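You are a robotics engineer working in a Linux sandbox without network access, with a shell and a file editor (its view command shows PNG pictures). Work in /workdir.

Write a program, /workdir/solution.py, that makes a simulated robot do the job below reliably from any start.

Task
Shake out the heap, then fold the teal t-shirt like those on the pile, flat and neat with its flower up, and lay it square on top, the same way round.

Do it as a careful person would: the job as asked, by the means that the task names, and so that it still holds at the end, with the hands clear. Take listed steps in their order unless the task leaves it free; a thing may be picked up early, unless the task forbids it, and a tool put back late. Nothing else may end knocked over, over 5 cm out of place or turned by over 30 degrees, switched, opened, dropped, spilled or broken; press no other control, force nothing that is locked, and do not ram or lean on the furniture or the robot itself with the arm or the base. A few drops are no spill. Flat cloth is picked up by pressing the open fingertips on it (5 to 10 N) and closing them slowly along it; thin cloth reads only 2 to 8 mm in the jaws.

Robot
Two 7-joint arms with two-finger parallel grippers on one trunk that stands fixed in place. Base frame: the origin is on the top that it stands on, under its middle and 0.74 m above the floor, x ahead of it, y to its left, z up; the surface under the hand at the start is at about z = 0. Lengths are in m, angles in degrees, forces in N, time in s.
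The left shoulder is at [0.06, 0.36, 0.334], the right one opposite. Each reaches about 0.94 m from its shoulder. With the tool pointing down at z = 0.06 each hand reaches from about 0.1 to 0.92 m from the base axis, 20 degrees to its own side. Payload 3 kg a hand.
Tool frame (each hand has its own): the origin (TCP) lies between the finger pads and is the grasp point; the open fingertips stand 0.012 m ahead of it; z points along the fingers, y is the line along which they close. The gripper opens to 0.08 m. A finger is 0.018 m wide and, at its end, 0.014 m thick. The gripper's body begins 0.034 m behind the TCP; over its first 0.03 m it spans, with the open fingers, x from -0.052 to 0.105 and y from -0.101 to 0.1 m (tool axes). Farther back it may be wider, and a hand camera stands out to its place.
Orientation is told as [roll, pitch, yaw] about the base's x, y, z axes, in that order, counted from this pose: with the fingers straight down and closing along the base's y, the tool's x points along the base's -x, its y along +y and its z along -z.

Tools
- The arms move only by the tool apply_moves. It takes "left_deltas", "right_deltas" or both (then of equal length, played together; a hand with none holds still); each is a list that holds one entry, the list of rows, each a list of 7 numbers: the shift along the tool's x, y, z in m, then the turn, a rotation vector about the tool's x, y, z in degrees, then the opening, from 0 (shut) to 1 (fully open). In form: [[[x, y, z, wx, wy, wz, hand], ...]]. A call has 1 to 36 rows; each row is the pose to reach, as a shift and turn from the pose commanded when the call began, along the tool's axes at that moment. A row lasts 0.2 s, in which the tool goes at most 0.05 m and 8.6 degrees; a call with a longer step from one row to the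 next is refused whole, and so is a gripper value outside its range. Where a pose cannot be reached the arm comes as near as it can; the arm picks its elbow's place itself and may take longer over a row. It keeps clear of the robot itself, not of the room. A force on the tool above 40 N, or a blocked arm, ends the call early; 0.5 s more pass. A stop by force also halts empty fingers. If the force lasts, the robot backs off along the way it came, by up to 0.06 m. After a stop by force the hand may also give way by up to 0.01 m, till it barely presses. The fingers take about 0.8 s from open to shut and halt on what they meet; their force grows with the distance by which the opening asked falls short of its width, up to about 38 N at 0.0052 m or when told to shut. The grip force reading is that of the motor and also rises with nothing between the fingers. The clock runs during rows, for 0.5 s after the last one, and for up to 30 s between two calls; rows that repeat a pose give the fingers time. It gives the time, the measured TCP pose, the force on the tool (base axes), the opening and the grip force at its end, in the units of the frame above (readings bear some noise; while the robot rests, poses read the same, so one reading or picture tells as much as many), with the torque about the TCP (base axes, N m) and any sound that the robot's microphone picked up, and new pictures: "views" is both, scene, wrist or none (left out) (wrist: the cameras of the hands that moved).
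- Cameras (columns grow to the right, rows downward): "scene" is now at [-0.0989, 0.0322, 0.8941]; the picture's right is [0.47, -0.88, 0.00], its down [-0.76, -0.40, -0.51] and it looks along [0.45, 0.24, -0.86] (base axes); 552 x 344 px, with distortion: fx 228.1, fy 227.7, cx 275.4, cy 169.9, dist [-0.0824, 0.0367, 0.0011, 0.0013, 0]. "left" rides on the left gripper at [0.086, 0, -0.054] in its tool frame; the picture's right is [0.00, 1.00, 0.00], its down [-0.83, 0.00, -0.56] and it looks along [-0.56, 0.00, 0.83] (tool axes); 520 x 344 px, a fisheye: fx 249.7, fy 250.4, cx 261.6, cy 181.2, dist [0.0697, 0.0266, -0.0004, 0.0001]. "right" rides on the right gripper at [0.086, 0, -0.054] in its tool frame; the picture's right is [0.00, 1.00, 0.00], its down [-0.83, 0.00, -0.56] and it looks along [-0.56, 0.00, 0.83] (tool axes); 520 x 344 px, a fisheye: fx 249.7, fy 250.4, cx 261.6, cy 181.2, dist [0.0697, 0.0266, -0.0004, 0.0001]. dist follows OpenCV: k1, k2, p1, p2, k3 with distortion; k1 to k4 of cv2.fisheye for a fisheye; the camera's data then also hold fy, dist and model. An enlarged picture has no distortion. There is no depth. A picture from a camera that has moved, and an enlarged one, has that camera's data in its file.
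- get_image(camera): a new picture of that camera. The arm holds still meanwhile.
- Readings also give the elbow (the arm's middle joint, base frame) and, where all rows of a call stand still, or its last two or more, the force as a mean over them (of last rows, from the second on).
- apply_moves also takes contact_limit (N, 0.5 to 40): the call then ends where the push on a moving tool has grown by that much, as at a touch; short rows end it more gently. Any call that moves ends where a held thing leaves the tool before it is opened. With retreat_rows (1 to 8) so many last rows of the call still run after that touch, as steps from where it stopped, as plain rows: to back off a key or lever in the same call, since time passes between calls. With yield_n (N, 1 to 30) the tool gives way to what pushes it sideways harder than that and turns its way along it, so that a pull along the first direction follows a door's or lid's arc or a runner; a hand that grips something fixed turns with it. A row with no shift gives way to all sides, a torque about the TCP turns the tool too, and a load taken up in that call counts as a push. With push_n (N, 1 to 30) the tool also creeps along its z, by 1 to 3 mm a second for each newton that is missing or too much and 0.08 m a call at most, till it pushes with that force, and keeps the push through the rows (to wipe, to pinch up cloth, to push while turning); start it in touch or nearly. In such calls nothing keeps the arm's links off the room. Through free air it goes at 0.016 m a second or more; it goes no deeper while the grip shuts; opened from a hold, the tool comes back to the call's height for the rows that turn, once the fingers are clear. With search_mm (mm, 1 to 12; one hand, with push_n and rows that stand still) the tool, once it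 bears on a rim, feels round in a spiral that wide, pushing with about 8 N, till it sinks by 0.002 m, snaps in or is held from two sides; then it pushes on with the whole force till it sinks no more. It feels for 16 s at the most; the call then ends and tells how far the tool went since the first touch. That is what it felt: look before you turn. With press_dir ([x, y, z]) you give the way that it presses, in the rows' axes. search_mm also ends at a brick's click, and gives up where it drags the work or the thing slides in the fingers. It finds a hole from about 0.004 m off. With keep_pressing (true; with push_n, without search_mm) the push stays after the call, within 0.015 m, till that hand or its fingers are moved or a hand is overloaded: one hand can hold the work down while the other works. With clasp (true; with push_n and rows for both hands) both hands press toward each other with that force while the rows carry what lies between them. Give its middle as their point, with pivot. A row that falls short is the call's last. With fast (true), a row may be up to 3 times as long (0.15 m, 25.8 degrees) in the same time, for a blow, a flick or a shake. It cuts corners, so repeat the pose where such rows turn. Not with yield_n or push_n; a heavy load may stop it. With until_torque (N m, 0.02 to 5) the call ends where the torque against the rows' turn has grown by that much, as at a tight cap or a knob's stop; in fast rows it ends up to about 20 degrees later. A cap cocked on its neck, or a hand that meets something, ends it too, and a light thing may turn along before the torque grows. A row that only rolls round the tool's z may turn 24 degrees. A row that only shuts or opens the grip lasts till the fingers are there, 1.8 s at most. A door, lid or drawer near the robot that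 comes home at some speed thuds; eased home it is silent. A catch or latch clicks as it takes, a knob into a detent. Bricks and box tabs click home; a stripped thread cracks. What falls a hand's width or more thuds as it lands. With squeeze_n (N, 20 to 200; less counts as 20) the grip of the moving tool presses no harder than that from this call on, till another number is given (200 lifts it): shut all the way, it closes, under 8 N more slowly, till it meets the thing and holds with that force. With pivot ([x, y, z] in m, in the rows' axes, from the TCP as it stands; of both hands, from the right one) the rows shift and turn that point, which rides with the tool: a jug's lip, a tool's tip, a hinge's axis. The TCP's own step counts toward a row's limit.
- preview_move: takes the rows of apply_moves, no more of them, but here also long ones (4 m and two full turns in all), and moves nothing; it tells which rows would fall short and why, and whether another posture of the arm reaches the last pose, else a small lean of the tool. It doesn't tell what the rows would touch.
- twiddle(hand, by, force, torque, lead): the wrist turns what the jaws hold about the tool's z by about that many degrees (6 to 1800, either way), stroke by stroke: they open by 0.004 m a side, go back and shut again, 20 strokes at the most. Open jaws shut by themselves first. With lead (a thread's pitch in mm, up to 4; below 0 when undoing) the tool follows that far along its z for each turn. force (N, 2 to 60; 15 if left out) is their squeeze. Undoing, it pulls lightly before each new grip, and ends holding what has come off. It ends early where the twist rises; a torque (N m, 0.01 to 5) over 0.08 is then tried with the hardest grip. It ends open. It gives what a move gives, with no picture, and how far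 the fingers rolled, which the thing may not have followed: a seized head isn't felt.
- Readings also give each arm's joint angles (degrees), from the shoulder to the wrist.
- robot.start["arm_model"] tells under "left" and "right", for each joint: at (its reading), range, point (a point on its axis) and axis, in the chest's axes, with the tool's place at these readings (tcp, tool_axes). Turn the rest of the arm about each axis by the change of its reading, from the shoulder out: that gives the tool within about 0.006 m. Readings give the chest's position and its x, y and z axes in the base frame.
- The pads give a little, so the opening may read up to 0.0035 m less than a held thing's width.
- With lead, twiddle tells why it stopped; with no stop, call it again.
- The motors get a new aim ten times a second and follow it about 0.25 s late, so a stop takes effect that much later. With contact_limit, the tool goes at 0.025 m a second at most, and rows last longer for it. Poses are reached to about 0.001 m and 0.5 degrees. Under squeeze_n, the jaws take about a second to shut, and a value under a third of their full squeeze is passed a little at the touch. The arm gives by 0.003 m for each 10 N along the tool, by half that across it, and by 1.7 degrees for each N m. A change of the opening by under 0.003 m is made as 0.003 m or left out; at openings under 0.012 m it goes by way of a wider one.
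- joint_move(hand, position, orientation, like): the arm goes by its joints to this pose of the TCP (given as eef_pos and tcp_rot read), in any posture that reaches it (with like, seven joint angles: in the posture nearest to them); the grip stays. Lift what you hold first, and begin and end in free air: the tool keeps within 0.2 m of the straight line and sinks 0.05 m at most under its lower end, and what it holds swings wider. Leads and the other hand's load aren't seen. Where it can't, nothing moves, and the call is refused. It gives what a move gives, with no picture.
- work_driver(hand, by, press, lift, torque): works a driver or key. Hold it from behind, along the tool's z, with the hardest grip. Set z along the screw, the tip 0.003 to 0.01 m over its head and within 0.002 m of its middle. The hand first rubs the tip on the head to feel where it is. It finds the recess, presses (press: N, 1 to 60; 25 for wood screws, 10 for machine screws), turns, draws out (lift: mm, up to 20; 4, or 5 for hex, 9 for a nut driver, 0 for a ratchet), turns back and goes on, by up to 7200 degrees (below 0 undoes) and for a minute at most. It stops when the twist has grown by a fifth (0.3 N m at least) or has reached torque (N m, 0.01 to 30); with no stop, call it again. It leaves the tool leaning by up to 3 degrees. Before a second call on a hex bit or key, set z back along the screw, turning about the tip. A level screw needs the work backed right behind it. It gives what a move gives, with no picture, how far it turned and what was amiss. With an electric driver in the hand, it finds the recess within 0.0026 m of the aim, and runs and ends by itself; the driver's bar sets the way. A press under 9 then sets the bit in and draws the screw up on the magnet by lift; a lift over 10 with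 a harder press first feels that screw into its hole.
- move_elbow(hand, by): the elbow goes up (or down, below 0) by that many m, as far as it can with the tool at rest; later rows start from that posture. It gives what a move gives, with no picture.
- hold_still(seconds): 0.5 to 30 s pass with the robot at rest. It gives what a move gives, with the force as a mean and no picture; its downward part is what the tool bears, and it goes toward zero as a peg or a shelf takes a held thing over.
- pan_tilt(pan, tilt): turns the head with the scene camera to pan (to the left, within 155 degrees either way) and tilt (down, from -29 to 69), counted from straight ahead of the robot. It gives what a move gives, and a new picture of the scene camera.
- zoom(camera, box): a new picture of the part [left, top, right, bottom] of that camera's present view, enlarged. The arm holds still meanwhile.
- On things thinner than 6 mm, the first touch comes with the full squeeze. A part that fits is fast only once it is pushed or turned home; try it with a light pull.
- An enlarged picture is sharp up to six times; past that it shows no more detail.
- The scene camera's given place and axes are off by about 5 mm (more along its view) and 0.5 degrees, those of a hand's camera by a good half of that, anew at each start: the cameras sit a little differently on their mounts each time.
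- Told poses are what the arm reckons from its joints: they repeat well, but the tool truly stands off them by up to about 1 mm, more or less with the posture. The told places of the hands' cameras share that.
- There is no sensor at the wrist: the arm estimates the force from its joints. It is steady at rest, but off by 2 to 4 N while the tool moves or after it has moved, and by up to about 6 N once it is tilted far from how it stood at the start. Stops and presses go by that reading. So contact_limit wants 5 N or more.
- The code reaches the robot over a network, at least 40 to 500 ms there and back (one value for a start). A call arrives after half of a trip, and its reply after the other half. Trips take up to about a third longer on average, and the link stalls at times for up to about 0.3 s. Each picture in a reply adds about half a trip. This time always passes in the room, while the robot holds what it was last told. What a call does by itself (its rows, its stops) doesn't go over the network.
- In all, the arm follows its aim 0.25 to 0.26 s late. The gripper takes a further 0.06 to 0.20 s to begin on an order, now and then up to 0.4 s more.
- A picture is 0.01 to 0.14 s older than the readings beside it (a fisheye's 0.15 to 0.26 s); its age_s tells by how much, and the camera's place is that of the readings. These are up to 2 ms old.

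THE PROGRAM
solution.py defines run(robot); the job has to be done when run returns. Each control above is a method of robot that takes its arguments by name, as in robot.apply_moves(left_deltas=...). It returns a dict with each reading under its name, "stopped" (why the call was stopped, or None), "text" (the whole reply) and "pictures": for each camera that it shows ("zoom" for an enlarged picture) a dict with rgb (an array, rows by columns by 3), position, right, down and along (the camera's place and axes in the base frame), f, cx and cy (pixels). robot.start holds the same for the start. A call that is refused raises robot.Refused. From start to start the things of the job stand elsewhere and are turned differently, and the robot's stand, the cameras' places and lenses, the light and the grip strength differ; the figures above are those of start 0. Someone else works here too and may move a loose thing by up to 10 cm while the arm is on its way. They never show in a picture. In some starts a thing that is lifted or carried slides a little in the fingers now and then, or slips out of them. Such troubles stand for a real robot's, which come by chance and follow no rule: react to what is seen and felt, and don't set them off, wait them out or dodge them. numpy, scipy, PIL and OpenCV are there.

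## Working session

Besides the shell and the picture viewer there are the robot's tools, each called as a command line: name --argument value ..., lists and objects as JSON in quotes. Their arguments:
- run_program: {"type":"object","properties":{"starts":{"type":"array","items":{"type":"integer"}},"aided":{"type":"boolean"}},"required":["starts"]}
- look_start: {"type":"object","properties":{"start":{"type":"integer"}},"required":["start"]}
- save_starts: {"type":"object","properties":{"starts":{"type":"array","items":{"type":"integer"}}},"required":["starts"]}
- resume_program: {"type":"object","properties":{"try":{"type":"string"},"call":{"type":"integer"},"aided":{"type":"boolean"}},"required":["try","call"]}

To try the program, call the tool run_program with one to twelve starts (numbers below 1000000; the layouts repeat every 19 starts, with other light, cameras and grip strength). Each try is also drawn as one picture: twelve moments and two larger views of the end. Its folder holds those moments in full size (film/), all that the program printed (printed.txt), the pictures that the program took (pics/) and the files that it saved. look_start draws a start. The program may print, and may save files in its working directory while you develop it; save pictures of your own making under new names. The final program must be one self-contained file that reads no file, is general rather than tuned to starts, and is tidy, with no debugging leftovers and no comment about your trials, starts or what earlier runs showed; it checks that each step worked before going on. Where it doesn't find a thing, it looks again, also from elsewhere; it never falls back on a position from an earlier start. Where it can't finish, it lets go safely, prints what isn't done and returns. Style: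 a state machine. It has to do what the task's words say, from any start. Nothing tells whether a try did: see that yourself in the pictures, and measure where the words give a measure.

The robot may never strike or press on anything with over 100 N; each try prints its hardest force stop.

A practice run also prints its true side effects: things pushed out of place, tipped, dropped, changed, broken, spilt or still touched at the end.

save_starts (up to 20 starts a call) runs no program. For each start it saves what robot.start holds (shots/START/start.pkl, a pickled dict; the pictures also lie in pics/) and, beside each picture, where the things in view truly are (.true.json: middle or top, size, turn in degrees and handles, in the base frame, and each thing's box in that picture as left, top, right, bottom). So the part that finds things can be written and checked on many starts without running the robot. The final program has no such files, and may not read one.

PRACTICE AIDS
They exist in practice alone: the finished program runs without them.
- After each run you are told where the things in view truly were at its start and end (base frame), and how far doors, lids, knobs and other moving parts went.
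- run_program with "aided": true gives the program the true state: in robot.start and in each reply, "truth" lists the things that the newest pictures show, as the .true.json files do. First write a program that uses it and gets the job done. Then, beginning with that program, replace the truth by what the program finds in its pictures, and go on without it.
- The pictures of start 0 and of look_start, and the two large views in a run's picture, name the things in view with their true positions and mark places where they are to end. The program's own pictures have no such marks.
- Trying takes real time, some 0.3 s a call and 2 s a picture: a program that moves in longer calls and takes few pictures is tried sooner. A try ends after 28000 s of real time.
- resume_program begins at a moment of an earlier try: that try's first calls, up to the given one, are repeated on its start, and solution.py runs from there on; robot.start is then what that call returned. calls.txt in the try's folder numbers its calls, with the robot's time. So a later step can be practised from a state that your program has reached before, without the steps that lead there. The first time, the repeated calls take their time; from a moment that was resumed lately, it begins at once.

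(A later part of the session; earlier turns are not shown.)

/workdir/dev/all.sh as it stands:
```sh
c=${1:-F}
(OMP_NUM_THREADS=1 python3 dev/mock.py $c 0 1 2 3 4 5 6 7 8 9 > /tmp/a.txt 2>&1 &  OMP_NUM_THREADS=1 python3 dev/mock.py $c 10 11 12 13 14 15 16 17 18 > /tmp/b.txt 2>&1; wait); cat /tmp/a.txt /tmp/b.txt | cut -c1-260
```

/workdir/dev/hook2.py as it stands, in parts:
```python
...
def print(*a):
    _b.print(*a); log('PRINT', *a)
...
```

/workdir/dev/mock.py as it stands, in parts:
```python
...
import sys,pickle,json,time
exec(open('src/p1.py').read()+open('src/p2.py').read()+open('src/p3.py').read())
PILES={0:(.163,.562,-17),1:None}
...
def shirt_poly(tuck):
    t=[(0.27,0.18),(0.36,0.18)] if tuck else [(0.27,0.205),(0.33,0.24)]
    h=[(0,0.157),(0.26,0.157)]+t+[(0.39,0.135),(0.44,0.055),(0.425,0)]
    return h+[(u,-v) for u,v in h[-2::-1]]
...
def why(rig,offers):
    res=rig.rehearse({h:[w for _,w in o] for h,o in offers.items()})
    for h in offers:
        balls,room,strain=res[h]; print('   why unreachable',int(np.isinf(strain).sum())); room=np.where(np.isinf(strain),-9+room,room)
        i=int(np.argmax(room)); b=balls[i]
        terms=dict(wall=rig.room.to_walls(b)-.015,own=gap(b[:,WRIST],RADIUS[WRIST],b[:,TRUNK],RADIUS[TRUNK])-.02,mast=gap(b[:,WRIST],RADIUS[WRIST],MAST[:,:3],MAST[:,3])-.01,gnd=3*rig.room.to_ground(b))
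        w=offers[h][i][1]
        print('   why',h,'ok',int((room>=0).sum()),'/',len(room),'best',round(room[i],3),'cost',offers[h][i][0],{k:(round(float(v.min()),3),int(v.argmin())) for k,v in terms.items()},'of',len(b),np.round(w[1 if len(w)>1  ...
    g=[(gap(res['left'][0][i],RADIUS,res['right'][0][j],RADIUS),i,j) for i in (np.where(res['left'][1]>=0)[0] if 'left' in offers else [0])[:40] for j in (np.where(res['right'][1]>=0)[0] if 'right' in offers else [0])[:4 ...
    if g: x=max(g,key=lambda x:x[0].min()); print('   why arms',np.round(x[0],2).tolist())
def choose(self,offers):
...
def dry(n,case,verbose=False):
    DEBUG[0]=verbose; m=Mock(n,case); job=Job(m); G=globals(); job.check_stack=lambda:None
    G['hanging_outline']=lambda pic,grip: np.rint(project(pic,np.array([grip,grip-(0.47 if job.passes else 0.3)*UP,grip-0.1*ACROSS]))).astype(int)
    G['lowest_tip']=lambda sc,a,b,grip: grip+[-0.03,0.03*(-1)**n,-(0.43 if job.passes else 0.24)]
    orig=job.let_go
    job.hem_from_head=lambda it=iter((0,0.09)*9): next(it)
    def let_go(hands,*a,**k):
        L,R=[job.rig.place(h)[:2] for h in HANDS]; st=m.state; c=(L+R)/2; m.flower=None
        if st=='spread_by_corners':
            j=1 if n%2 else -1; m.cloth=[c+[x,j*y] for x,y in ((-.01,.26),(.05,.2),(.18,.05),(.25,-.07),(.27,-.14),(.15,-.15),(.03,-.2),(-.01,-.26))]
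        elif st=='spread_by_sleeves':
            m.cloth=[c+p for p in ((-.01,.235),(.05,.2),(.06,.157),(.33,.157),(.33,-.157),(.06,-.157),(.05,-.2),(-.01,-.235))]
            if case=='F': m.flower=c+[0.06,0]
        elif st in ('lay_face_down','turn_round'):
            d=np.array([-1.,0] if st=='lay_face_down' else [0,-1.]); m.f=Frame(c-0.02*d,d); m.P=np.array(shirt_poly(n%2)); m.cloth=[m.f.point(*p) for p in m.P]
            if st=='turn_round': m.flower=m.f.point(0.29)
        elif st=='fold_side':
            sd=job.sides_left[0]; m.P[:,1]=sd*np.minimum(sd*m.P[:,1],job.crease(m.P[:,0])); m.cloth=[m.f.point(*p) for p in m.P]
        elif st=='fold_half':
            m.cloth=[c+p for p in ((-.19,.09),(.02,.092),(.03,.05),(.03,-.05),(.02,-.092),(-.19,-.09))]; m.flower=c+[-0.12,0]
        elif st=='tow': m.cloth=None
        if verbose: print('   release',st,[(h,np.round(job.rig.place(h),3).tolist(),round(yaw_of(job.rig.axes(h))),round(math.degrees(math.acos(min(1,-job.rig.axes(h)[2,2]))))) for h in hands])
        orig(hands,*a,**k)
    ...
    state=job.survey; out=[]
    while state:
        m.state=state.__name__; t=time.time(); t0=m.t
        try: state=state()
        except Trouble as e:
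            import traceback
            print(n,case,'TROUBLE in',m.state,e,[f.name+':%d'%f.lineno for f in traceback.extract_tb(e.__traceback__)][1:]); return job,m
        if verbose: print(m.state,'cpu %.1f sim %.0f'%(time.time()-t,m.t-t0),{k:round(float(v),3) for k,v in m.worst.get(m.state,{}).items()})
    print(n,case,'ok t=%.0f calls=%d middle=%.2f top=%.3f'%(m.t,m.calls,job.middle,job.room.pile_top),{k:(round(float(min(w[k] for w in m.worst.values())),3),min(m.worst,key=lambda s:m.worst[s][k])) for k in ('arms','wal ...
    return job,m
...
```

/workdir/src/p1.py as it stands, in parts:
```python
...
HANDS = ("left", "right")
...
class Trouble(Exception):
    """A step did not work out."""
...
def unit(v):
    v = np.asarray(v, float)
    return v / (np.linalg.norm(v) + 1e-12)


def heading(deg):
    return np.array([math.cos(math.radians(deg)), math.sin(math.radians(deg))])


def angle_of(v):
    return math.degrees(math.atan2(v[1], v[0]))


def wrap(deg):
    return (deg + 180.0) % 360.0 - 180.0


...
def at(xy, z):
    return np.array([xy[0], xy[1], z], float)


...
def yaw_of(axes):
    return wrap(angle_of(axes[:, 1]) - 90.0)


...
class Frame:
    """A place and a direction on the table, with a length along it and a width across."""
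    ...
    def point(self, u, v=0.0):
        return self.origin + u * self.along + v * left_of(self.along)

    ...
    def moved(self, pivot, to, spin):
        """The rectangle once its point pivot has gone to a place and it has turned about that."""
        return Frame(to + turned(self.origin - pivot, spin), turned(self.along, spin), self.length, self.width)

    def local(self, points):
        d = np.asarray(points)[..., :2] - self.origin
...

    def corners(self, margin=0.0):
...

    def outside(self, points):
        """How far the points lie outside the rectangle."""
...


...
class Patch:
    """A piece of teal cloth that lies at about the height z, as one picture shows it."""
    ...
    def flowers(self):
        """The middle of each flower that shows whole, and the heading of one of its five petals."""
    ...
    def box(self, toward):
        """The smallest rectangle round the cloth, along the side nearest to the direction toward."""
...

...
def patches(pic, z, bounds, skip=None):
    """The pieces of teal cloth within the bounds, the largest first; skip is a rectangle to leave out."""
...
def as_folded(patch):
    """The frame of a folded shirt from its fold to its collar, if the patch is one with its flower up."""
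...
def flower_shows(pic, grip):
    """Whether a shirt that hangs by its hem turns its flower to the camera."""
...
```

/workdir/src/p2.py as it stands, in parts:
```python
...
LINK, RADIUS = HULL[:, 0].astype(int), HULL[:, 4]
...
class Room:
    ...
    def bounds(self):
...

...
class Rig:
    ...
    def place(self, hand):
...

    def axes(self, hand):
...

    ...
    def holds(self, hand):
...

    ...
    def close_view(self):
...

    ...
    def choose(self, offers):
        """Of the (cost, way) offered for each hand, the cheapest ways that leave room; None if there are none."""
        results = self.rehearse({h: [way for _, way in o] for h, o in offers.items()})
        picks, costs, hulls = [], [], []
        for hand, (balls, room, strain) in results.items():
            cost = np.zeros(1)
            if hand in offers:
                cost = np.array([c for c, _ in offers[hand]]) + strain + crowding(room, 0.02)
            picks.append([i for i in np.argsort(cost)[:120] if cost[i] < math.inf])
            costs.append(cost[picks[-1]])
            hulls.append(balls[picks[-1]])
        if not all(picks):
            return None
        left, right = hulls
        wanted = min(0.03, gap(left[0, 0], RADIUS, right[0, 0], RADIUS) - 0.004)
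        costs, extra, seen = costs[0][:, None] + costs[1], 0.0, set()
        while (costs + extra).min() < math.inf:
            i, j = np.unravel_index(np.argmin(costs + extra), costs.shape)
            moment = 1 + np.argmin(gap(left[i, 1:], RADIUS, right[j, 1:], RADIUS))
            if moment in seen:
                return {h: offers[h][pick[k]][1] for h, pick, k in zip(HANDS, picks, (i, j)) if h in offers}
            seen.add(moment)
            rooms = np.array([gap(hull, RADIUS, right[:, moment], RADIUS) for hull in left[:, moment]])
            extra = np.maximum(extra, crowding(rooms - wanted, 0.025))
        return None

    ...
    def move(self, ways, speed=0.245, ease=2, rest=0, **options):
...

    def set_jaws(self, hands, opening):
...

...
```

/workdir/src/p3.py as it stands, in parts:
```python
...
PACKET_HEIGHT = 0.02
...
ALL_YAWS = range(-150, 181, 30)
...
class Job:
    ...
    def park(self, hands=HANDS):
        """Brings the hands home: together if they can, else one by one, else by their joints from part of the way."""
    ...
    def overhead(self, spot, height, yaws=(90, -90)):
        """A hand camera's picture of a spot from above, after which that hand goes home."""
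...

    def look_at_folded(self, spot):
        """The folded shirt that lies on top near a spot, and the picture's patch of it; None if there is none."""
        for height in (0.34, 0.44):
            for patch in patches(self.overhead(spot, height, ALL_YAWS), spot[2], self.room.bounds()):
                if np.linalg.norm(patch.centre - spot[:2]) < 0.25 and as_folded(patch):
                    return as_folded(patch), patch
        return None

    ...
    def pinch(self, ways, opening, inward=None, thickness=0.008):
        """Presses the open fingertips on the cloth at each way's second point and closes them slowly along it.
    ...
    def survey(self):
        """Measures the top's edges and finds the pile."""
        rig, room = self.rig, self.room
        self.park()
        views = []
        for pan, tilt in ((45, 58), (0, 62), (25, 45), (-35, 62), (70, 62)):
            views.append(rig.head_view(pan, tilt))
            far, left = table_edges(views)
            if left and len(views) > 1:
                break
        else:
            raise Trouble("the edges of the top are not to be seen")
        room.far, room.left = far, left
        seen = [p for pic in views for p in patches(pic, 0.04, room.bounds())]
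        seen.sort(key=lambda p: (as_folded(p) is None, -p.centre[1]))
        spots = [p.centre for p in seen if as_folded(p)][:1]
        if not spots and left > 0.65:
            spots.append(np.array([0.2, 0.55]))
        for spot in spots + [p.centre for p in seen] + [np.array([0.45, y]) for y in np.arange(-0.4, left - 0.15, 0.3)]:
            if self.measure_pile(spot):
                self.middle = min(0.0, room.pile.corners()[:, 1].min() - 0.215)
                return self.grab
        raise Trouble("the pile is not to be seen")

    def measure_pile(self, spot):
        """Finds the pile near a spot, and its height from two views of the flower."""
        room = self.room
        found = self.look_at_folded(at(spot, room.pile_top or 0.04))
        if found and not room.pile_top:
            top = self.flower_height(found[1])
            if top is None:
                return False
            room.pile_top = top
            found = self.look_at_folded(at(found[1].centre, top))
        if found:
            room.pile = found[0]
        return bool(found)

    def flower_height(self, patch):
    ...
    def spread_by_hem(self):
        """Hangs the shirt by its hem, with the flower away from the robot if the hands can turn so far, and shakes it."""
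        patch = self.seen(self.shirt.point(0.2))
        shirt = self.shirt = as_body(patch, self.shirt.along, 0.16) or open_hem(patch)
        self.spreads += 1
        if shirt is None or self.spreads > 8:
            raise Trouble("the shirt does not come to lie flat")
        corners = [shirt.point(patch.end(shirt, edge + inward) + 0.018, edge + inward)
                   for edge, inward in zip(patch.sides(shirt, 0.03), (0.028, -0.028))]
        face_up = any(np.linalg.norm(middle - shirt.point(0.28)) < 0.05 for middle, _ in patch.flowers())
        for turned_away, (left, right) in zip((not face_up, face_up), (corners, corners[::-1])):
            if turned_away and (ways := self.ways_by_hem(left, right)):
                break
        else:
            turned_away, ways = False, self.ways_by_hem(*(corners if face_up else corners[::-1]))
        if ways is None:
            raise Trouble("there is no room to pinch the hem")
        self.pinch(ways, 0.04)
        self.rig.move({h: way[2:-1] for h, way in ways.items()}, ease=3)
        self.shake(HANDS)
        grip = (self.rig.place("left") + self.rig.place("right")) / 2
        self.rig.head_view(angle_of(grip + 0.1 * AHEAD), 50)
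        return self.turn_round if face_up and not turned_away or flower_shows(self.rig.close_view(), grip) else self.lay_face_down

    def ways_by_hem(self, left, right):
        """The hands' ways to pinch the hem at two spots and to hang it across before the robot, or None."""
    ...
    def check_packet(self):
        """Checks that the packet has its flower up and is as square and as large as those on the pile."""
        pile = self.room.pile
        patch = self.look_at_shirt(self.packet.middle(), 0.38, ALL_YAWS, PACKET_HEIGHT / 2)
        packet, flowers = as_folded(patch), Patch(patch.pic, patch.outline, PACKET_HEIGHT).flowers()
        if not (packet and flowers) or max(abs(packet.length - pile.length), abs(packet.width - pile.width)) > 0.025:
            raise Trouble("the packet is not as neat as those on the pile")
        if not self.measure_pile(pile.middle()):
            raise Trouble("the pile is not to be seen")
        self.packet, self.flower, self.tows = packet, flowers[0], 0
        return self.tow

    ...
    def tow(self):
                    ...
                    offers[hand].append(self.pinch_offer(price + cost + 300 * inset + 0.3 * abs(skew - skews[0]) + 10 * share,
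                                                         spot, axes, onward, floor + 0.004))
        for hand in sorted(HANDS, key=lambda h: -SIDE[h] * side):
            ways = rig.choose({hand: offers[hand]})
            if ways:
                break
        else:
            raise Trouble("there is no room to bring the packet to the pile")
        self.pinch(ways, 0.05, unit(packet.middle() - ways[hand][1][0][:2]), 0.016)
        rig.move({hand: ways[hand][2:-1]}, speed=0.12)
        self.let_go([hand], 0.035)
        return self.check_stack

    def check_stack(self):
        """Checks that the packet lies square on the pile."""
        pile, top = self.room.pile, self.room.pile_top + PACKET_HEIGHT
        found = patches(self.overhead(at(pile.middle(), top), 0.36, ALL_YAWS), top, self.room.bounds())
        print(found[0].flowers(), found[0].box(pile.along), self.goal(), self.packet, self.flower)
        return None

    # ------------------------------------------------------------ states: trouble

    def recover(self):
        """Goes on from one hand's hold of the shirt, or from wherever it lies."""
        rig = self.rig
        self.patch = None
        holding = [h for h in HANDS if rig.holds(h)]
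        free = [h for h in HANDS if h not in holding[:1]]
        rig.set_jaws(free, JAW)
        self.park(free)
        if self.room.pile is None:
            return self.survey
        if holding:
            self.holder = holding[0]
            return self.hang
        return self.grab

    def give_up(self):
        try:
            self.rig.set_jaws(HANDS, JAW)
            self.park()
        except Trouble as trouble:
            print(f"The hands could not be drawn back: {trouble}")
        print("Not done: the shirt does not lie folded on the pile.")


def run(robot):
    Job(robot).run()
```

```bash
cd /workdir; python3 - <<'E'
def sub(f, a, b):
    s=open(f).read(); assert s.count(a)==1,(f,a,s.count(a)); open(f,'w').write(s.replace(a,b))
p1,p2,p3='src/p1.py','src/p2.py','src/p3.py'
sub(p3,'''        for turned_away, (left, right) in zip((not face_up, face_up), (corners, corners[::-1])):
            if turned_away and (ways := self.ways_by_hem(left, right)):
                break
        else:
            turned_away, ways = False, self.ways_by_hem(*(corners if face_up else corners[::-1]))
''','''        left, right = corners[::-1] if face_up else corners
        away = self.ways_by_hem(left, right)
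        ways = away or self.ways_by_hem(right, left)
''')
sub(p3,"return self.turn_round if face_up and not turned_away or flower_shows(self.rig.close_view(), grip) else self.lay_face_down",
"return self.turn_round if (face_up and not away) or flower_shows(self.rig.close_view(), grip) else self.lay_face_down")
sub(p3,'''        """The folded shirt that lies on top near a spot, and the picture's patch of it; None if there is none."""
        for height in (0.34, 0.44):
            for patch in patches(self.overhead(spot, height, ALL_YAWS), spot[2], self.room.bounds()):
                if np.linalg.norm(patch.centre - spot[:2]) < 0.25 and as_folded(patch):
''','''        """The folded shirt that lies on top near a spot, and the picture's patch of it; None if there is none."""
        for height in (0.34, 0.44):
            for patch in patches(self.overhead(spot, height, ALL_YAWS), spot[2], self.room.bounds()):
                if np.linalg.norm(patch.centre - spot[:2]) < within and as_folded(patch):
''')
sub(p3,"def look_at_folded(self, spot):","def look_at_folded(self, spot, within=0.25):")
sub(p3,'''        found = self.look_at_folded(at(spot, room.pile_top or 0.04))
''','''        found = self.look_at_folded(at(spot, room.pile_top or 0.04), 0.13 if room.pile else 0.25)
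''')
sub(p3,'''        if found:
            room.pile = found[0]
''','''        if found:
            room.pile = found[0]
            self.middle = min(0.0, room.pile.corners()[:, 1].min() - 0.215)
''')
sub(p3,'''                self.middle = min(0.0, room.pile.corners()[:, 1].min() - 0.215)
                return self.grab''','''                return self.grab''')
s=open(p3).read()
a=s.index('    def check_stack'); b=s.index('    def give_up')
s=s[:a]+'''    def check_stack(self):
        """Finds the packet by its flower, and checks that it lies square on the pile with nothing sticking out."""
        pile, packet, (flower, petal) = self.room.pile, self.packet, self.flower
        z = (self.room.pile_top if pile.outside(packet.middle()) < 0.03 else 0.0) + PACKET_HEIGHT
        found = patches(self.overhead(at(packet.middle(), z), 0.38, ALL_YAWS), z, self.room.bounds())
        seen = [(*f, patch) for patch in found for f in patch.flowers()]
        expected = packet.point(*flower)
        middle, spin, patch = min(seen, key=lambda f: np.linalg.norm(f[0] - expected), default=(None,) * 3)
        if middle is None or np.linalg.norm(middle - expected) > 0.08:
            self.packet = None
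            raise Trouble("the packet did not keep its shape")
        packet = self.packet = packet.moved(expected, middle, (spin - petal - angle_of(packet.along) + 36) % 72 - 36)
        if np.abs(np.subtract(pile.local(packet.corners()), pile.local(pile.corners()))).max() < 0.022:
            outline = patch.box(pile.along)
            if outline.length < max(pile.length, packet.length) + 0.025 and outline.width < max(pile.width, packet.width) + 0.025:
                return None
        elif self.tows < 4 and np.linalg.norm(packet.middle() - pile.middle()) > 0.06:
            return self.tow
        self.packet = None
        raise Trouble("the packet does not lie square on the pile")

    # ------------------------------------------------------------ states: trouble

    def recover(self):
        """Goes on with the packet if there is one, else from one hand's hold of the shirt or from wherever that lies."""
        rig = self.rig
        self.patch = None
        holding = [h for h in HANDS if rig.holds(h) and not self.flower][:1]
        free = [h for h in HANDS if h not in holding]
        rig.set_jaws(free, 0.03)
        self.park(free)
        if self.room.pile is None:
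            return self.survey
        if holding:
            self.holder = holding[0]
            return self.hang
        if self.packet and self.flower:
            return self.check_stack
        self.flower = None
        self.measure_pile(self.room.pile.middle())
        return self.grab

'''+s[b:]
open(p3,'w').write(s)
sub(p3,"self.packet, self.flower, self.tows = packet, flowers[0], 0","self.packet, self.tows = packet, 0\n        self.flower = packet.local(flowers[0][0]), flowers[0][1] - angle_of(packet.along)")
sub(p3,'''        self.pinch(ways, 0.05, unit(packet.middle() - ways[hand][1][0][:2]), 0.016)
        rig.move({hand: ways[hand][2:-1]}, speed=0.12)
''','''        self.tows += 1
        spot = ways[hand][1][0][:2]
        self.pinch(ways, 0.05, unit(packet.middle() - spot), 0.016)
        yaw = yaw_of(rig.axes(hand))
        try:
            rig.move({hand: ways[hand][2:-1]}, speed=0.12)
        finally:
            self.packet = packet.moved(spot, rig.place(hand)[:2], wrap(yaw_of(rig.axes(hand)) - yaw))
''')
m='dev/mock.py'
sub(m,"    job.hem_from_head=lambda it=iter((0,0.09)*9): next(it)\n","    m.hem=np.array([-1.,0]); Patch.seam=lambda p,f: 0.05*(f.along@m.hem>0.9); G['flower_shows']=lambda p,g: False\n")
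sub(m,"            if case=='F': m.flower=c+[0.06,0]\n","""            if case in 'F': m.flower=c+[0.06,0]
            if case in 'STUV':
                m.hem=heading((90,-90,70,-110)['STUV'.index(case)]+10*(n%3-1)); f=Frame(c+[0.18,0]-0.2*m.hem,m.hem); m.cloth=[f.point(*p) for p in shirt_poly(1)]
                if n%2: m.flower=f.point(0.28)
""")
sub(m,"m.f=Frame(c-0.02*d,d);","m.hem=d; m.f=Frame(c-0.02*d,d);")
sub(m,"print(n,case,'ok t=%.0f","print(n,case,'turned'*('turn_round' in m.worst),'ok t=%.0f")
E
cat dev/all.sh; (OMP_NUM_THREADS=1 python3 dev/mock.py Fv 8 6 2>&1 | cut -c1-220)
```

```text
c=${1:-F}
(OMP_NUM_THREADS=1 python3 dev/mock.py $c 0 1 2 3 4 5 6 7 8 9 > /tmp/a.txt 2>&1 &  OMP_NUM_THREADS=1 python3 dev/mock.py $c 10 11 12 13 14 15 16 17 18 > /tmp/b.txt 2>&1; wait); cat /tmp/a.txt /tmp/b.txt | cut -c1-260
survey cpu 1.4 sim 13 {'miss': -0.001, 'arms': 0.273, 'wall': -0.006, 'gnd': 0.285, 'own': 0.131}
grab cpu 0.8 sim 10 {'miss': -0.001, 'arms': 0.062, 'wall': 0.175, 'gnd': 0.085, 'own': 0.143}
hang cpu 0.1 sim 6 {'miss': -0.001, 'arms': 0.055, 'wall': 0.175, 'gnd': 0.102, 'own': 0.192}
take_lowest cpu 0.2 sim 7 {'miss': -0.001, 'arms': 0.144, 'wall': 0.032, 'gnd': 0.274, 'own': 0.13}
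pass_over cpu 0.1 sim 7 {'miss': -0.001, 'arms': 0.145, 'wall': 0.179, 'gnd': 0.312, 'own': 0.166}
take_lowest cpu 0.3 sim 6 {'miss': -0.001, 'arms': 0.144, 'wall': 0.032, 'gnd': 0.213, 'own': 0.13}
   elbow left spread_by_corners
   release spread_by_corners [('left', [0.25, 0.24, 0.034], 80, 32), ('right', [0.25, -0.24, 0.034], -80, 33)]
spread_by_corners cpu 1.0 sim 16 {'miss': -0.001, 'arms': 0.222, 'wall': 0.054, 'gnd': 0.017, 'own': 0.088}
examine cpu 0.3 sim 5 {'miss': -0.0, 'arms': 0.071, 'wall': 0.143, 'gnd': 0.378, 'own': 0.194}
   elbow right spread_by_sleeves
   release spread_by_sleeves [('left', [0.22, 0.205, 0.032], -6, 38), ('right', [0.22, -0.205, 0.025], 34, 38)]
spread_by_sleeves cpu 1.2 sim 24 {'miss': -0.002, 'arms': 0.061, 'wall': 0.039, 'gnd': 0.024, 'own': 0.091}
examine cpu 0.2 sim 5 {'miss': -0.001, 'arms': 0.071, 'wall': 0.143, 'gnd': 0.378, 'own': 0.194}
spread_by_hem cpu 0.3 sim 12 {'miss': -0.001, 'arms': 0.047, 'wall': 0.032, 'gnd': 0.033, 'own': 0.187}
   release turn_round [('left', [0.195, 0.15, 0.027], 89, 13), ('right', [0.455, 0.15, 0.03], 40, 21)]
turn_round cpu 1.6 sim 19 {'miss': -0.001, 'arms': 0.044, 'wall': 0.032, 'gnd': 0.034, 'own': 0.044}
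spread_by_hem cpu 0.5 sim 13 {'miss': -0.001, 'arms': 0.039, 'wall': 0.027, 'gnd': 0.017, 'own': 0.129}
   elbow right lay_face_down
   release lay_face_down [('left', [0.57, 0.148, 0.026], -6, 37), ('right', [0.57, -0.148, 0.026], 6, 37)]
lay_face_down cpu 0.7 sim 15 {'miss': -0.002, 'arms': 0.048, 'wall': 0.034, 'gnd': 0.005, 'own': 0.127}
check_flat cpu 0.2 sim 7 {'miss': -0.002, 'arms': 0.058, 'wall': 0.158, 'gnd': 0.379, 'own': 0.191}
   release fold_side [('left', [0.252, 0.022, 0.025], -24, 10), ('right', [0.558, -0.049, 0.025], 0, 20)]
fold_side cpu 1.0 sim 22 {'miss': -0.002, 'arms': 0.04, 'wall': 0.03, 'gnd': 0.017, 'own': 0.069}
   release fold_side [('left', [0.558, 0.051, 0.025], 0, 20), ('right', [0.252, -0.01, 0.025], 24, 10)]
fold_side cpu 0.9 sim 20 {'miss': -0.002, 'arms': 0.04, 'wall': 0.03, 'gnd': 0.017, 'own': 0.053}
   release fold_half [('left', [0.488, 0.068, 0.04], -90, 42), ('right', [0.488, -0.072, 0.04], -32, 30)]
fold_half cpu 0.9 sim 18 {'miss': -0.002, 'arms': 0.028, 'wall': 0.009, 'gnd': 0.005, 'own': 0.086}
check_packet cpu 0.6 sim 8 {'miss': -0.001, 'arms': 0.102, 'wall': 0.109, 'gnd': 0.286, 'own': 0.118}
   release tow [('left', [0.086, 0.633, 0.081], 29, 31)]
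tow cpu 1.2 sim 18 {'miss': -0.002, 'arms': 0.294, 'wall': 0.052, 'gnd': 0.041, 'own': 0.127}
<lambda> cpu 0.0 sim 0 {}
8 F turned ok t=250 calls=132 middle=0.00 top=0.041 {'arms': (0.028, 'fold_half'), 'wall': (-0.006, 'survey'), 'gnd': (0.005, 'fold_half'), 'own': (0.044, 'turn_round'), 'miss': (-0.002, 'fold_side')}
survey cpu 1.5 sim 22 {'miss': -0.001, 'arms': 0.082, 'wall': 0.01, 'gnd': 0.285, 'own': 0.172}
grab cpu 0.9 sim 12 {'miss': -0.001, 'arms': 0.059, 'wall': 0.053, 'gnd': 0.09, 'own': 0.183}
hang cpu 0.1 sim 6 {'miss': -0.001, 'arms': 0.059, 'wall': 0.059, 'gnd': 0.107, 'own': 0.228}
take_lowest cpu 0.2 sim 7 {'miss': -0.001, 'arms': 0.137, 'wall': 0.06, 'gnd': 0.284, 'own': 0.227}
pass_over cpu 0.1 sim 8 {'miss': -0.001, 'arms': 0.136, 'wall': 0.055, 'gnd': 0.312, 'own': 0.231}
take_lowest cpu 0.2 sim 5 {'miss': -0.001, 'arms': 0.137, 'wall': 0.055, 'gnd': 0.215, 'own': 0.227}
   release spread_by_corners [('left', [0.29, 0.014, 0.029], 78, 24), ('right', [0.29, -0.466, 0.034], -75, 33)]
spread_by_corners cpu 1.0 sim 12 {'miss': -0.001, 'arms': 0.243, 'wall': 0.038, 'gnd': 0.023, 'own': 0.124}
examine cpu 0.5 sim 10 {'miss': -0.0, 'arms': 0.162, 'wall': 0.038, 'gnd': 0.359, 'own': 0.213}
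   release spread_by_sleeves [('left', [0.26, 0.014, 0.025], 0, 12), ('right', [0.26, -0.396, 0.025], -2, 44)]
spread_by_sleeves cpu 1.3 sim 18 {'miss': -0.001, 'arms': 0.157, 'wall': 0.044, 'gnd': 0.017, 'own': 0.086}
examine cpu 0.3 sim 5 {'miss': -0.0, 'arms': 0.162, 'wall': 0.038, 'gnd': 0.359, 'own': 0.213}
spread_by_hem cpu 0.4 sim 12 {'miss': -0.001, 'arms': 0.047, 'wall': 0.055, 'gnd': 0.047, 'own': 0.215}
   why unreachable 79
   why left ok 31 / 119 best 0.041 cost 7.5 {'wall': (0.04, 0), 'own': (0.172, 24), 'mast': (0.118, 22), 'gnd': (0.091, 22)} of 25 [ 0.338 -0.086  0.5  ]
   why unreachable 0
   why right ok 100 / 119 best 0.088 cost 38.48528137417316 {'wall': (0.088, 19), 'own': (0.215, 16), 'mast': (0.322, 22), 'gnd': (0.129, 22)} of 25 [ 0.562 -0.216  0.5  ]
   why arms [0.05, 0.05, 0.07, 0.06, 0.06, 0.05, 0.05, 0.05, 0.05, 0.05, 0.05, 0.04, 0.04, 0.05, 0.07, 0.07, 0.07, 0.07, 0.07, 0.07, 0.07, 0.07, 0.07, 0.09, 0.11]
   elbow left turn_round
   why unreachable 78
   why left ok 32 / 119 best 0.054 cost 7.5 {'wall': (0.053, 0), 'own': (0.172, 24), 'mast': (0.118, 22), 'gnd': (0.091, 22)} of 25 [ 0.338 -0.086  0.5  ]
   why unreachable 0
   why right ok 100 / 119 best 0.088 cost 38.48528137417316 {'wall': (0.088, 19), 'own': (0.215, 16), 'mast': (0.322, 22), 'gnd': (0.129, 22)} of 25 [ 0.562 -0.216  0.5  ]
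   why arms [0.05, 0.05, 0.07, 0.06, 0.06, 0.05, 0.05, 0.05, 0.05, 0.05, 0.05, 0.04, 0.04, 0.05, 0.07, 0.07, 0.07, 0.07, 0.07, 0.07, 0.07, 0.07, 0.07, 0.09, 0.11]
6 F TROUBLE in turn_round there is no room to lay the shirt out ['turn_round:1310', 'laying:1019', 'best:867']
```

```bash
cd /workdir; sed -i 's/wanted = min(0.03, gap/wanted = min(0.022, gap/; s/crowding(rooms - wanted, 0.025)/crowding(rooms - wanted, 0.033)/' src/p2.py; sh dev/all.sh F | grep -v elbow | cut -c1-200
```

```text
0 F turned ok t=255 calls=136 middle=0.00 top=0.041 {'arms': (0.026, 'fold_side'), 'wall': (0.022, 'fold_side'), 'gnd': (0.009, 'lay_face_down'), 'own': (0.041, 'turn_round'), 'miss': (-0.002, 'fold_h
1 F turned ok t=254 calls=136 middle=0.00 top=0.040 {'arms': (0.041, 'turn_round'), 'wall': (0.023, 'fold_side'), 'gnd': (0.009, 'lay_face_down'), 'own': (0.041, 'turn_round'), 'miss': (-0.002, 'fold_
2 F turned ok t=249 calls=131 middle=0.00 top=0.040 {'arms': (0.025, 'fold_side'), 'wall': (0.027, 'spread_by_hem'), 'gnd': (0.01, 'lay_face_down'), 'own': (0.041, 'turn_round'), 'miss': (-0.002, 'pas
3 F turned ok t=248 calls=134 middle=0.00 top=0.040 {'arms': (0.023, 'fold_side'), 'wall': (0.027, 'spread_by_hem'), 'gnd': (0.009, 'lay_face_down'), 'own': (0.041, 'turn_round'), 'miss': (-0.002, 'tu
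4 F turned ok t=277 calls=148 middle=0.00 top=0.041 {'arms': (0.026, 'fold_side'), 'wall': (0.009, 'fold_half'), 'gnd': (0.005, 'lay_face_down'), 'own': (0.044, 'turn_round'), 'miss': (-0.002, 'fold_s
5 F turned ok t=249 calls=132 middle=0.00 top=0.040 {'arms': (0.041, 'turn_round'), 'wall': (0.023, 'fold_side'), 'gnd': (0.009, 'lay_face_down'), 'own': (0.041, 'turn_round'), 'miss': (-0.002, 'fold_
6 F TROUBLE in turn_round there is no room to lay the shirt out ['turn_round:1310', 'laying:1019', 'best:867']
7 F turned ok t=277 calls=144 middle=-0.18 top=0.041 {'arms': (0.024, 'spread_by_hem'), 'wall': (0.016, 'survey'), 'gnd': (0.004, 'lay_face_down'), 'own': (0.06, 'tow'), 'miss': (-0.002, 'spread_by_he
8 F turned ok t=255 calls=132 middle=0.00 top=0.041 {'arms': (0.026, 'fold_side'), 'wall': (-0.006, 'survey'), 'gnd': (0.005, 'fold_half'), 'own': (0.044, 'turn_round'), 'miss': (-0.002, 'fold_side')}
9 F turned ok t=260 calls=136 middle=-0.14 top=0.041 {'arms': (0.036, 'turn_round'), 'wall': (0.023, 'fold_side'), 'gnd': (-0.001, 'lay_face_down'), 'own': (0.041, 'tow'), 'miss': (-0.002, 'fold_half'
10 F turned ok t=279 calls=146 middle=-0.20 top=0.041 {'arms': (0.028, 'fold_side'), 'wall': (0.011, 'survey'), 'gnd': (0.009, 'fold_side'), 'own': (0.04, 'fold_side'), 'miss': (-0.002, 'lay_face_down
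11 F turned ok t=245 calls=133 middle=0.00 top=0.041 {'arms': (0.023, 'fold_side'), 'wall': (0.027, 'spread_by_hem'), 'gnd': (0.009, 'lay_face_down'), 'own': (0.041, 'turn_round'), 'miss': (-0.002, 'e
12 F TROUBLE in turn_round there is no room to lay the shirt out ['turn_round:1310', 'laying:1019', 'best:867']
13 F turned ok t=256 calls=136 middle=0.00 top=0.040 {'arms': (0.041, 'turn_round'), 'wall': (0.023, 'fold_side'), 'gnd': (0.01, 'lay_face_down'), 'own': (0.041, 'turn_round'), 'miss': (-0.002, 'fold_
14 F TROUBLE in turn_round there is no room to lay the shirt out ['turn_round:1310', 'laying:1019', 'best:867']
15 F turned ok t=272 calls=148 middle=0.00 top=0.040 {'arms': (0.036, 'fold_half'), 'wall': (0.015, 'fold_half'), 'gnd': (0.005, 'lay_face_down'), 'own': (0.039, 'tow'), 'miss': (-0.002, 'tow')}
16 F TROUBLE in turn_round there is no room to lay the shirt out ['turn_round:1310', 'laying:1019', 'best:867']
17 F turned ok t=248 calls=132 middle=0.00 top=0.041 {'arms': (0.035, 'turn_round'), 'wall': (0.015, 'fold_half'), 'gnd': (0.005, 'lay_face_down'), 'own': (0.041, 'fold_half'), 'miss': (-0.002, 'tow')
18 F turned ok t=255 calls=137 middle=0.00 top=0.041 {'arms': (0.026, 'fold_side'), 'wall': (0.022, 'fold_side'), 'gnd': (0.009, 'lay_face_down'), 'own': (0.041, 'turn_round'), 'miss': (-0.002, 'fold_
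```

```bash
cd /workdir; (OMP_NUM_THREADS=1 python3 dev/mock.py STUV 0 1 8 15 > /tmp/a.txt 2>&1 &  OMP_NUM_THREADS=1 python3 dev/mock.py STUV 6 7 12 9 > /tmp/b.txt 2>&1; wait); cat /tmp/a.txt /tmp/b.txt | grep -v elbow | cut -c1-200
```

```text
0 S  ok t=222 calls=118 middle=0.00 top=0.041 {'arms': (0.04, 'fold_side'), 'wall': (0.022, 'fold_side'), 'gnd': (0.004, 'lay_face_down'), 'own': (0.043, 'spread_by_hem'), 'miss': (-0.002, 'fold_side'
0 T TROUBLE in spread_by_hem there is no room for a move ['spread_by_hem:1285', 'move:729']
0 U  ok t=218 calls=116 middle=0.00 top=0.041 {'arms': (0.039, 'fold_side'), 'wall': (0.022, 'fold_side'), 'gnd': (0.009, 'lay_face_down'), 'own': (0.075, 'fold_side'), 'miss': (-0.002, 'fold_side')}
0 V TROUBLE in spread_by_hem there is no room to pinch the hem ['spread_by_hem:1283']
1 S  ok t=212 calls=117 middle=0.00 top=0.040 {'arms': (0.045, 'fold_side'), 'wall': (0.023, 'fold_side'), 'gnd': (0.004, 'lay_face_down'), 'own': (0.104, 'tow'), 'miss': (-0.002, 'fold_half')}
1 T  ok t=215 calls=117 middle=0.00 top=0.040 {'arms': (0.045, 'fold_side'), 'wall': (0.02, 'spread_by_hem'), 'gnd': (0.004, 'lay_face_down'), 'own': (0.101, 'tow'), 'miss': (-0.002, 'fold_half')}
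1 U  ok t=209 calls=116 middle=0.00 top=0.040 {'arms': (0.045, 'spread_by_hem'), 'wall': (0.023, 'fold_side'), 'gnd': (0.009, 'lay_face_down'), 'own': (0.118, 'spread_by_sleeves'), 'miss': (-0.002, 'f
1 V TROUBLE in spread_by_hem there is no room to pinch the hem ['spread_by_hem:1283']
8 S TROUBLE in spread_by_hem there is no room to pinch the hem ['spread_by_hem:1283']
8 T TROUBLE in spread_by_hem there is no room to pinch the hem ['spread_by_hem:1283']
8 U TROUBLE in spread_by_hem there is no room to pinch the hem ['spread_by_hem:1283']
8 V TROUBLE in spread_by_hem there is no room to pinch the hem ['spread_by_hem:1283']
15 S TROUBLE in spread_by_hem there is no room to pinch the hem ['spread_by_hem:1283']
15 T TROUBLE in spread_by_hem there is no room to pinch the hem ['spread_by_hem:1283']
15 U  ok t=237 calls=131 middle=0.00 top=0.040 {'arms': (0.037, 'fold_half'), 'wall': (0.01, 'fold_half'), 'gnd': (0.005, 'lay_face_down'), 'own': (0.039, 'tow'), 'miss': (-0.002, 'tow')}
15 V TROUBLE in spread_by_hem there is no room to pinch the hem ['spread_by_hem:1283']
6 S  ok t=232 calls=122 middle=-0.15 top=0.041 {'arms': (0.032, 'fold_side'), 'wall': (0.01, 'survey'), 'gnd': (0.004, 'fold_side'), 'own': (0.034, 'fold_side'), 'miss': (-0.002, 'fold_half')}
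6 T TROUBLE in spread_by_hem there is no room to pinch the hem ['spread_by_hem:1283']
6 U  ok t=232 calls=122 middle=-0.15 top=0.041 {'arms': (0.027, 'fold_side'), 'wall': (0.01, 'survey'), 'gnd': (0.009, 'lay_face_down'), 'own': (0.012, 'fold_side'), 'miss': (-0.002, 'fold_half')}
6 V TROUBLE in spread_by_hem there is no room to pinch the hem ['spread_by_hem:1283']
7 S  ok t=232 calls=122 middle=-0.18 top=0.041 {'arms': (0.042, 'fold_side'), 'wall': (0.016, 'survey'), 'gnd': (-0.001, 'lay_face_down'), 'own': (0.045, 'fold_side'), 'miss': (-0.002, 'fold_half')}
7 T  ok t=241 calls=128 middle=-0.19 top=0.041 {'arms': (0.023, 'spread_by_hem'), 'wall': (0.016, 'survey'), 'gnd': (0.004, 'lay_face_down'), 'own': (0.04, 'tow'), 'miss': (-0.002, 'fold_half')}
7 U  ok t=244 calls=128 middle=-0.18 top=0.041 {'arms': (0.04, 'spread_by_hem'), 'wall': (0.016, 'survey'), 'gnd': (0.009, 'lay_face_down'), 'own': (0.045, 'fold_side'), 'miss': (-0.002, 'fold_half')}
7 V TROUBLE in spread_by_hem there is no room to pinch the hem ['spread_by_hem:1283']
12 S  ok t=224 calls=116 middle=-0.15 top=0.040 {'arms': (0.039, 'fold_side'), 'wall': (0.022, 'fold_side'), 'gnd': (0.005, 'fold_side'), 'own': (0.041, 'tow'), 'miss': (-0.002, 'fold_half')}
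12 T TROUBLE in spread_by_hem there is no room to pinch the hem ['spread_by_hem:1283']
12 U  ok t=226 calls=119 middle=-0.15 top=0.040 {'arms': (0.034, 'fold_side'), 'wall': (0.023, 'fold_side'), 'gnd': (0.003, 'fold_side'), 'own': (0.027, 'fold_side'), 'miss': (-0.002, 'fold_half')}
12 V TROUBLE in spread_by_hem there is no room to pinch the hem ['spread_by_hem:1283']
9 S  ok t=224 calls=119 middle=-0.14 top=0.041 {'arms': (0.037, 'spread_by_hem'), 'wall': (0.023, 'fold_side'), 'gnd': (0.009, 'lay_face_down'), 'own': (0.041, 'tow'), 'miss': (-0.002, 'fold_half')}
9 T TROUBLE in spread_by_hem there is no room to pinch the hem ['spread_by_hem:1283']
9 U  ok t=230 calls=123 middle=-0.14 top=0.041 {'arms': (0.045, 'spread_by_hem'), 'wall': (0.023, 'fold_side'), 'gnd': (0.009, 'lay_face_down'), 'own': (0.041, 'tow'), 'miss': (-0.002, 'fold_half')}
9 V TROUBLE in spread_by_hem there is no room to pinch the hem ['spread_by_hem:1283']
```

```bash
cd /workdir; python3 - <<'E'
s=open('dev/mock.py').read()
s=s.replace("""for i in (np.where(res['left'][1]>=0)[0] if 'left' in offers else [0])[:40] for j in (np.where(res['right'][1]>=0)[0] if 'right' in offers else [0])[:40]]""","""for i in (np.where((res['left'][1]>=0)&np.isfinite(res['left'][2]))[0] if 'left' in offers else [0])[:120] for j in (np.where((res['right'][1]>=0)&np.isfinite(res['right'][2]))[0] if 'right' in offers else [0])[:120]]""")
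s=s.replace("print('   why arms',np.round(x[0],2).tolist())","k=int(x[0].argmin()); a,b=res['left'][0][x[1],k],res['right'][0][x[2],k]; d=cdist(a,b)-RADIUS[:,None]-RADIUS; print('   why arms',np.round(x[0],3).tolist(),np.unravel_index(d.argmin(),d.shape),a[-6].round(2),b[-6].round(2))")
open('dev/mock.py','w').write(s)
E
OMP_NUM_THREADS=1 python3 dev/mock.py Fv 6 2>&1 | grep -A9 "^spread_by_hem" | cut -c1-330; for c in "Tv 6" "Vv 6" "Sv 8" "Uv 8" "Tv 0" "Vv 0"; do OMP_NUM_THREADS=1 python3 dev/mock.py $c 2>&1 | tail -7 | cut -c1-250; done
```

```text
spread_by_hem cpu 0.3 sim 12 {'miss': -0.001, 'arms': 0.047, 'wall': 0.055, 'gnd': 0.047, 'own': 0.215}
   why unreachable 79
   why left ok 31 / 119 best 0.041 cost 7.5 {'wall': (0.04, 0), 'own': (0.172, 24), 'mast': (0.118, 22), 'gnd': (0.091, 22)} of 25 [ 0.338 -0.086  0.5  ]
   why unreachable 0
   why right ok 100 / 119 best 0.088 cost 38.48528137417316 {'wall': (0.088, 19), 'own': (0.215, 16), 'mast': (0.322, 22), 'gnd': (0.129, 22)} of 25 [ 0.562 -0.216  0.5  ]
   why arms [0.048, 0.048, 0.069, 0.057, 0.049, 0.047, 0.041, 0.041, 0.032, 0.021, 0.015, 0.015, 0.017, 0.028, 0.056, 0.074, 0.086, 0.105, 0.12, 0.13, 0.139, 0.123, 0.101, 0.136, 0.159] (np.int64(17), np.int64(12)) [ 0.2  -0.29  0.41] [ 0.62 -0.36  0.43]
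   elbow left turn_round
   why unreachable 78
   why left ok 32 / 119 best 0.054 cost 7.5 {'wall': (0.053, 0), 'own': (0.172, 24), 'mast': (0.118, 22), 'gnd': (0.091, 22)} of 25 [ 0.338 -0.086  0.5  ]
   why unreachable 0
   why right ok 0 / 35 best -0.003 cost 34.0 {'wall': (-0.003, 16), 'own': (0.199, 4), 'mast': (0.352, 13), 'gnd': (0.052, 13)} of 29 [ 0.598 -0.031  0.014]
   why unreachable 2
   why left ok 2 / 35 best 0.007 cost 44.0 {'wall': (0.007, 16), 'own': (0.194, 0), 'mast': (0.292, 26), 'gnd': (0.1, 13)} of 29 [ 0.598 -0.031  0.015]
   why unreachable 10
   why right ok 23 / 35 best 0.106 cost 39.0 {'wall': (0.2, 8), 'own': (0.106, 21), 'mast': (0.16, 13), 'gnd': (0.122, 13)} of 29 [0.34  0.015 0.015]
   why arms [0.464, 0.456, 0.395, 0.335, 0.272, 0.211, 0.155, 0.106, 0.064, 0.04, 0.019, 0.015, 0.021, 0.027, 0.023, 0.019, 0.016, 0.017, 0.025, 0.034, 0.043, 0.057, 0.058, 0.059, 0.069, 0.062, 0.073, 0.073, 0.073] (np.int64(14), np.int64(18)) [ 0.6 
6 T TROUBLE in spread_by_hem there is no room to pinch the hem ['spread_by_hem:1283']
spread_by_sleeves cpu 1.0 sim 18 {'miss': -0.001, 'arms': 0.157, 'wall': 0.044, 'gnd': 0.017, 'own': 0.086}
examine cpu 0.4 sim 12 {'miss': -0.001, 'arms': 0.162, 'wall': 0.038, 'gnd': 0.359, 'own': 0.213}
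   why unreachable 1
   why left ok 34 / 35 best 0.035 cost 44.0 {'wall': (0.032, 0), 'own': (0.194, 0), 'mast': (0.292, 24), 'gnd': (0.1, 12)} of 27 [0.417 0.035 0.015]
   why unreachable 2
   why right ok 0 / 35 best -0.008 cost 34.0 {'wall': (-0.008, 14), 'own': (0.208, 4), 'mast': (0.355, 24), 'gnd': (0.052, 12)} of 27 [ 0.642 -0.096  0.014]
6 V TROUBLE in spread_by_hem there is no room to pinch the hem ['spread_by_hem:1283']
   why unreachable 7
   why right ok 28 / 35 best 0.081 cost 44.0 {'wall': (0.115, 8), 'own': (0.081, 13), 'mast': (0.21, 24), 'gnd': (0.1, 13)} of 29 [ 0.305 -0.205  0.015]
   why unreachable 18
   why left ok 17 / 35 best 0.126 cost 29.0 {'wall': (0.136, 8), 'own': (0.17, 2), 'mast': (0.146, 17), 'gnd': (0.141, 13)} of 29 [ 0.305 -0.205  0.013]
   why unreachable 0
   why right ok 0 / 35 best -0.046 cost 0.0 {'wall': (-0.046, 10), 'own': (0.188, 0), 'mast': (0.218, 26), 'gnd': (0.141, 13)} of 29 [ 0.561 -0.159  0.012]
8 S TROUBLE in spread_by_hem there is no room to pinch the hem ['spread_by_hem:1283']
   why unreachable 22
   why right ok 13 / 35 best 0.042 cost 17.0 {'wall': (0.155, 0), 'own': (0.042, 10), 'mast': (0.086, 18), 'gnd': (0.1, 14)} of 31 [ 0.243 -0.161  0.013]
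   why unreachable 17
   why left ok 18 / 35 best 0.113 cost 29.0 {'wall': (0.155, 0), 'own': (0.155, 5), 'mast': (0.113, 13), 'gnd': (0.141, 13)} of 29 [ 0.243 -0.161  0.013]
   why unreachable 0
   why right ok 0 / 35 best -0.023 cost 34.0 {'wall': (-0.023, 16), 'own': (0.157, 7), 'mast': (0.227, 26), 'gnd': (0.051, 13)} of 29 [ 0.5   -0.206  0.014]
8 U TROUBLE in spread_by_hem there is no room to pinch the hem ['spread_by_hem:1283']
   why right ok 0 / 35 best -0.003 cost 34.0 {'wall': (-0.003, 17), 'own': (0.187, 0), 'mast': (0.304, 27), 'gnd': (0.052, 14)} of 30 [0.597 0.16  0.014]
   why unreachable 0
   why left ok 1 / 1 best 0.003 cost 0 {'wall': (0.003, 2), 'own': (0.259, 0), 'mast': (0.308, 13), 'gnd': (0.122, 0)} of 14 [0.564 0.093 0.33 ]
   why unreachable 1
   why right ok 0 / 1 best -8.836 cost 0 {'wall': (0.241, 13), 'own': (0.166, 11), 'mast': (0.162, 0), 'gnd': (0.122, 0)} of 14 [ 0.326 -0.01   0.33 ]
{'left': array([ 28.,  37.,  -3., 117., -56.,  34., -48.]), 'right': array([ 54.,  49.,  22., 112.,  66., -23., 118.])} {'left': -123.94056842866875, 'right': -123.93893810644877}
0 T TROUBLE in spread_by_hem there is no room for a move ['spread_by_hem:1285', 'move:729']
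   why unreachable 15
   why right ok 0 / 35 best -0.008 cost 34.0 {'wall': (-0.008, 15), 'own': (0.187, 0), 'mast': (0.304, 25), 'gnd': (0.052, 13)} of 28 [0.641 0.096 0.014]
   why unreachable 0
   why left ok 0 / 35 best -0.005 cost 44.0 {'wall': (-0.005, 15), 'own': (0.181, 0), 'mast': (0.307, 28), 'gnd': (0.1, 14)} of 31 [0.641 0.096 0.015]
   why unreachable 29
   why right ok 6 / 35 best 0.127 cost 29.0 {'wall': (0.15, 11), 'own': (0.175, 1), 'mast': (0.165, 21), 'gnd': (0.142, 14)} of 31 [0.416 0.226 0.013]
0 V TROUBLE in spread_by_hem there is no room to pinch the hem ['spread_by_hem:1283']
```

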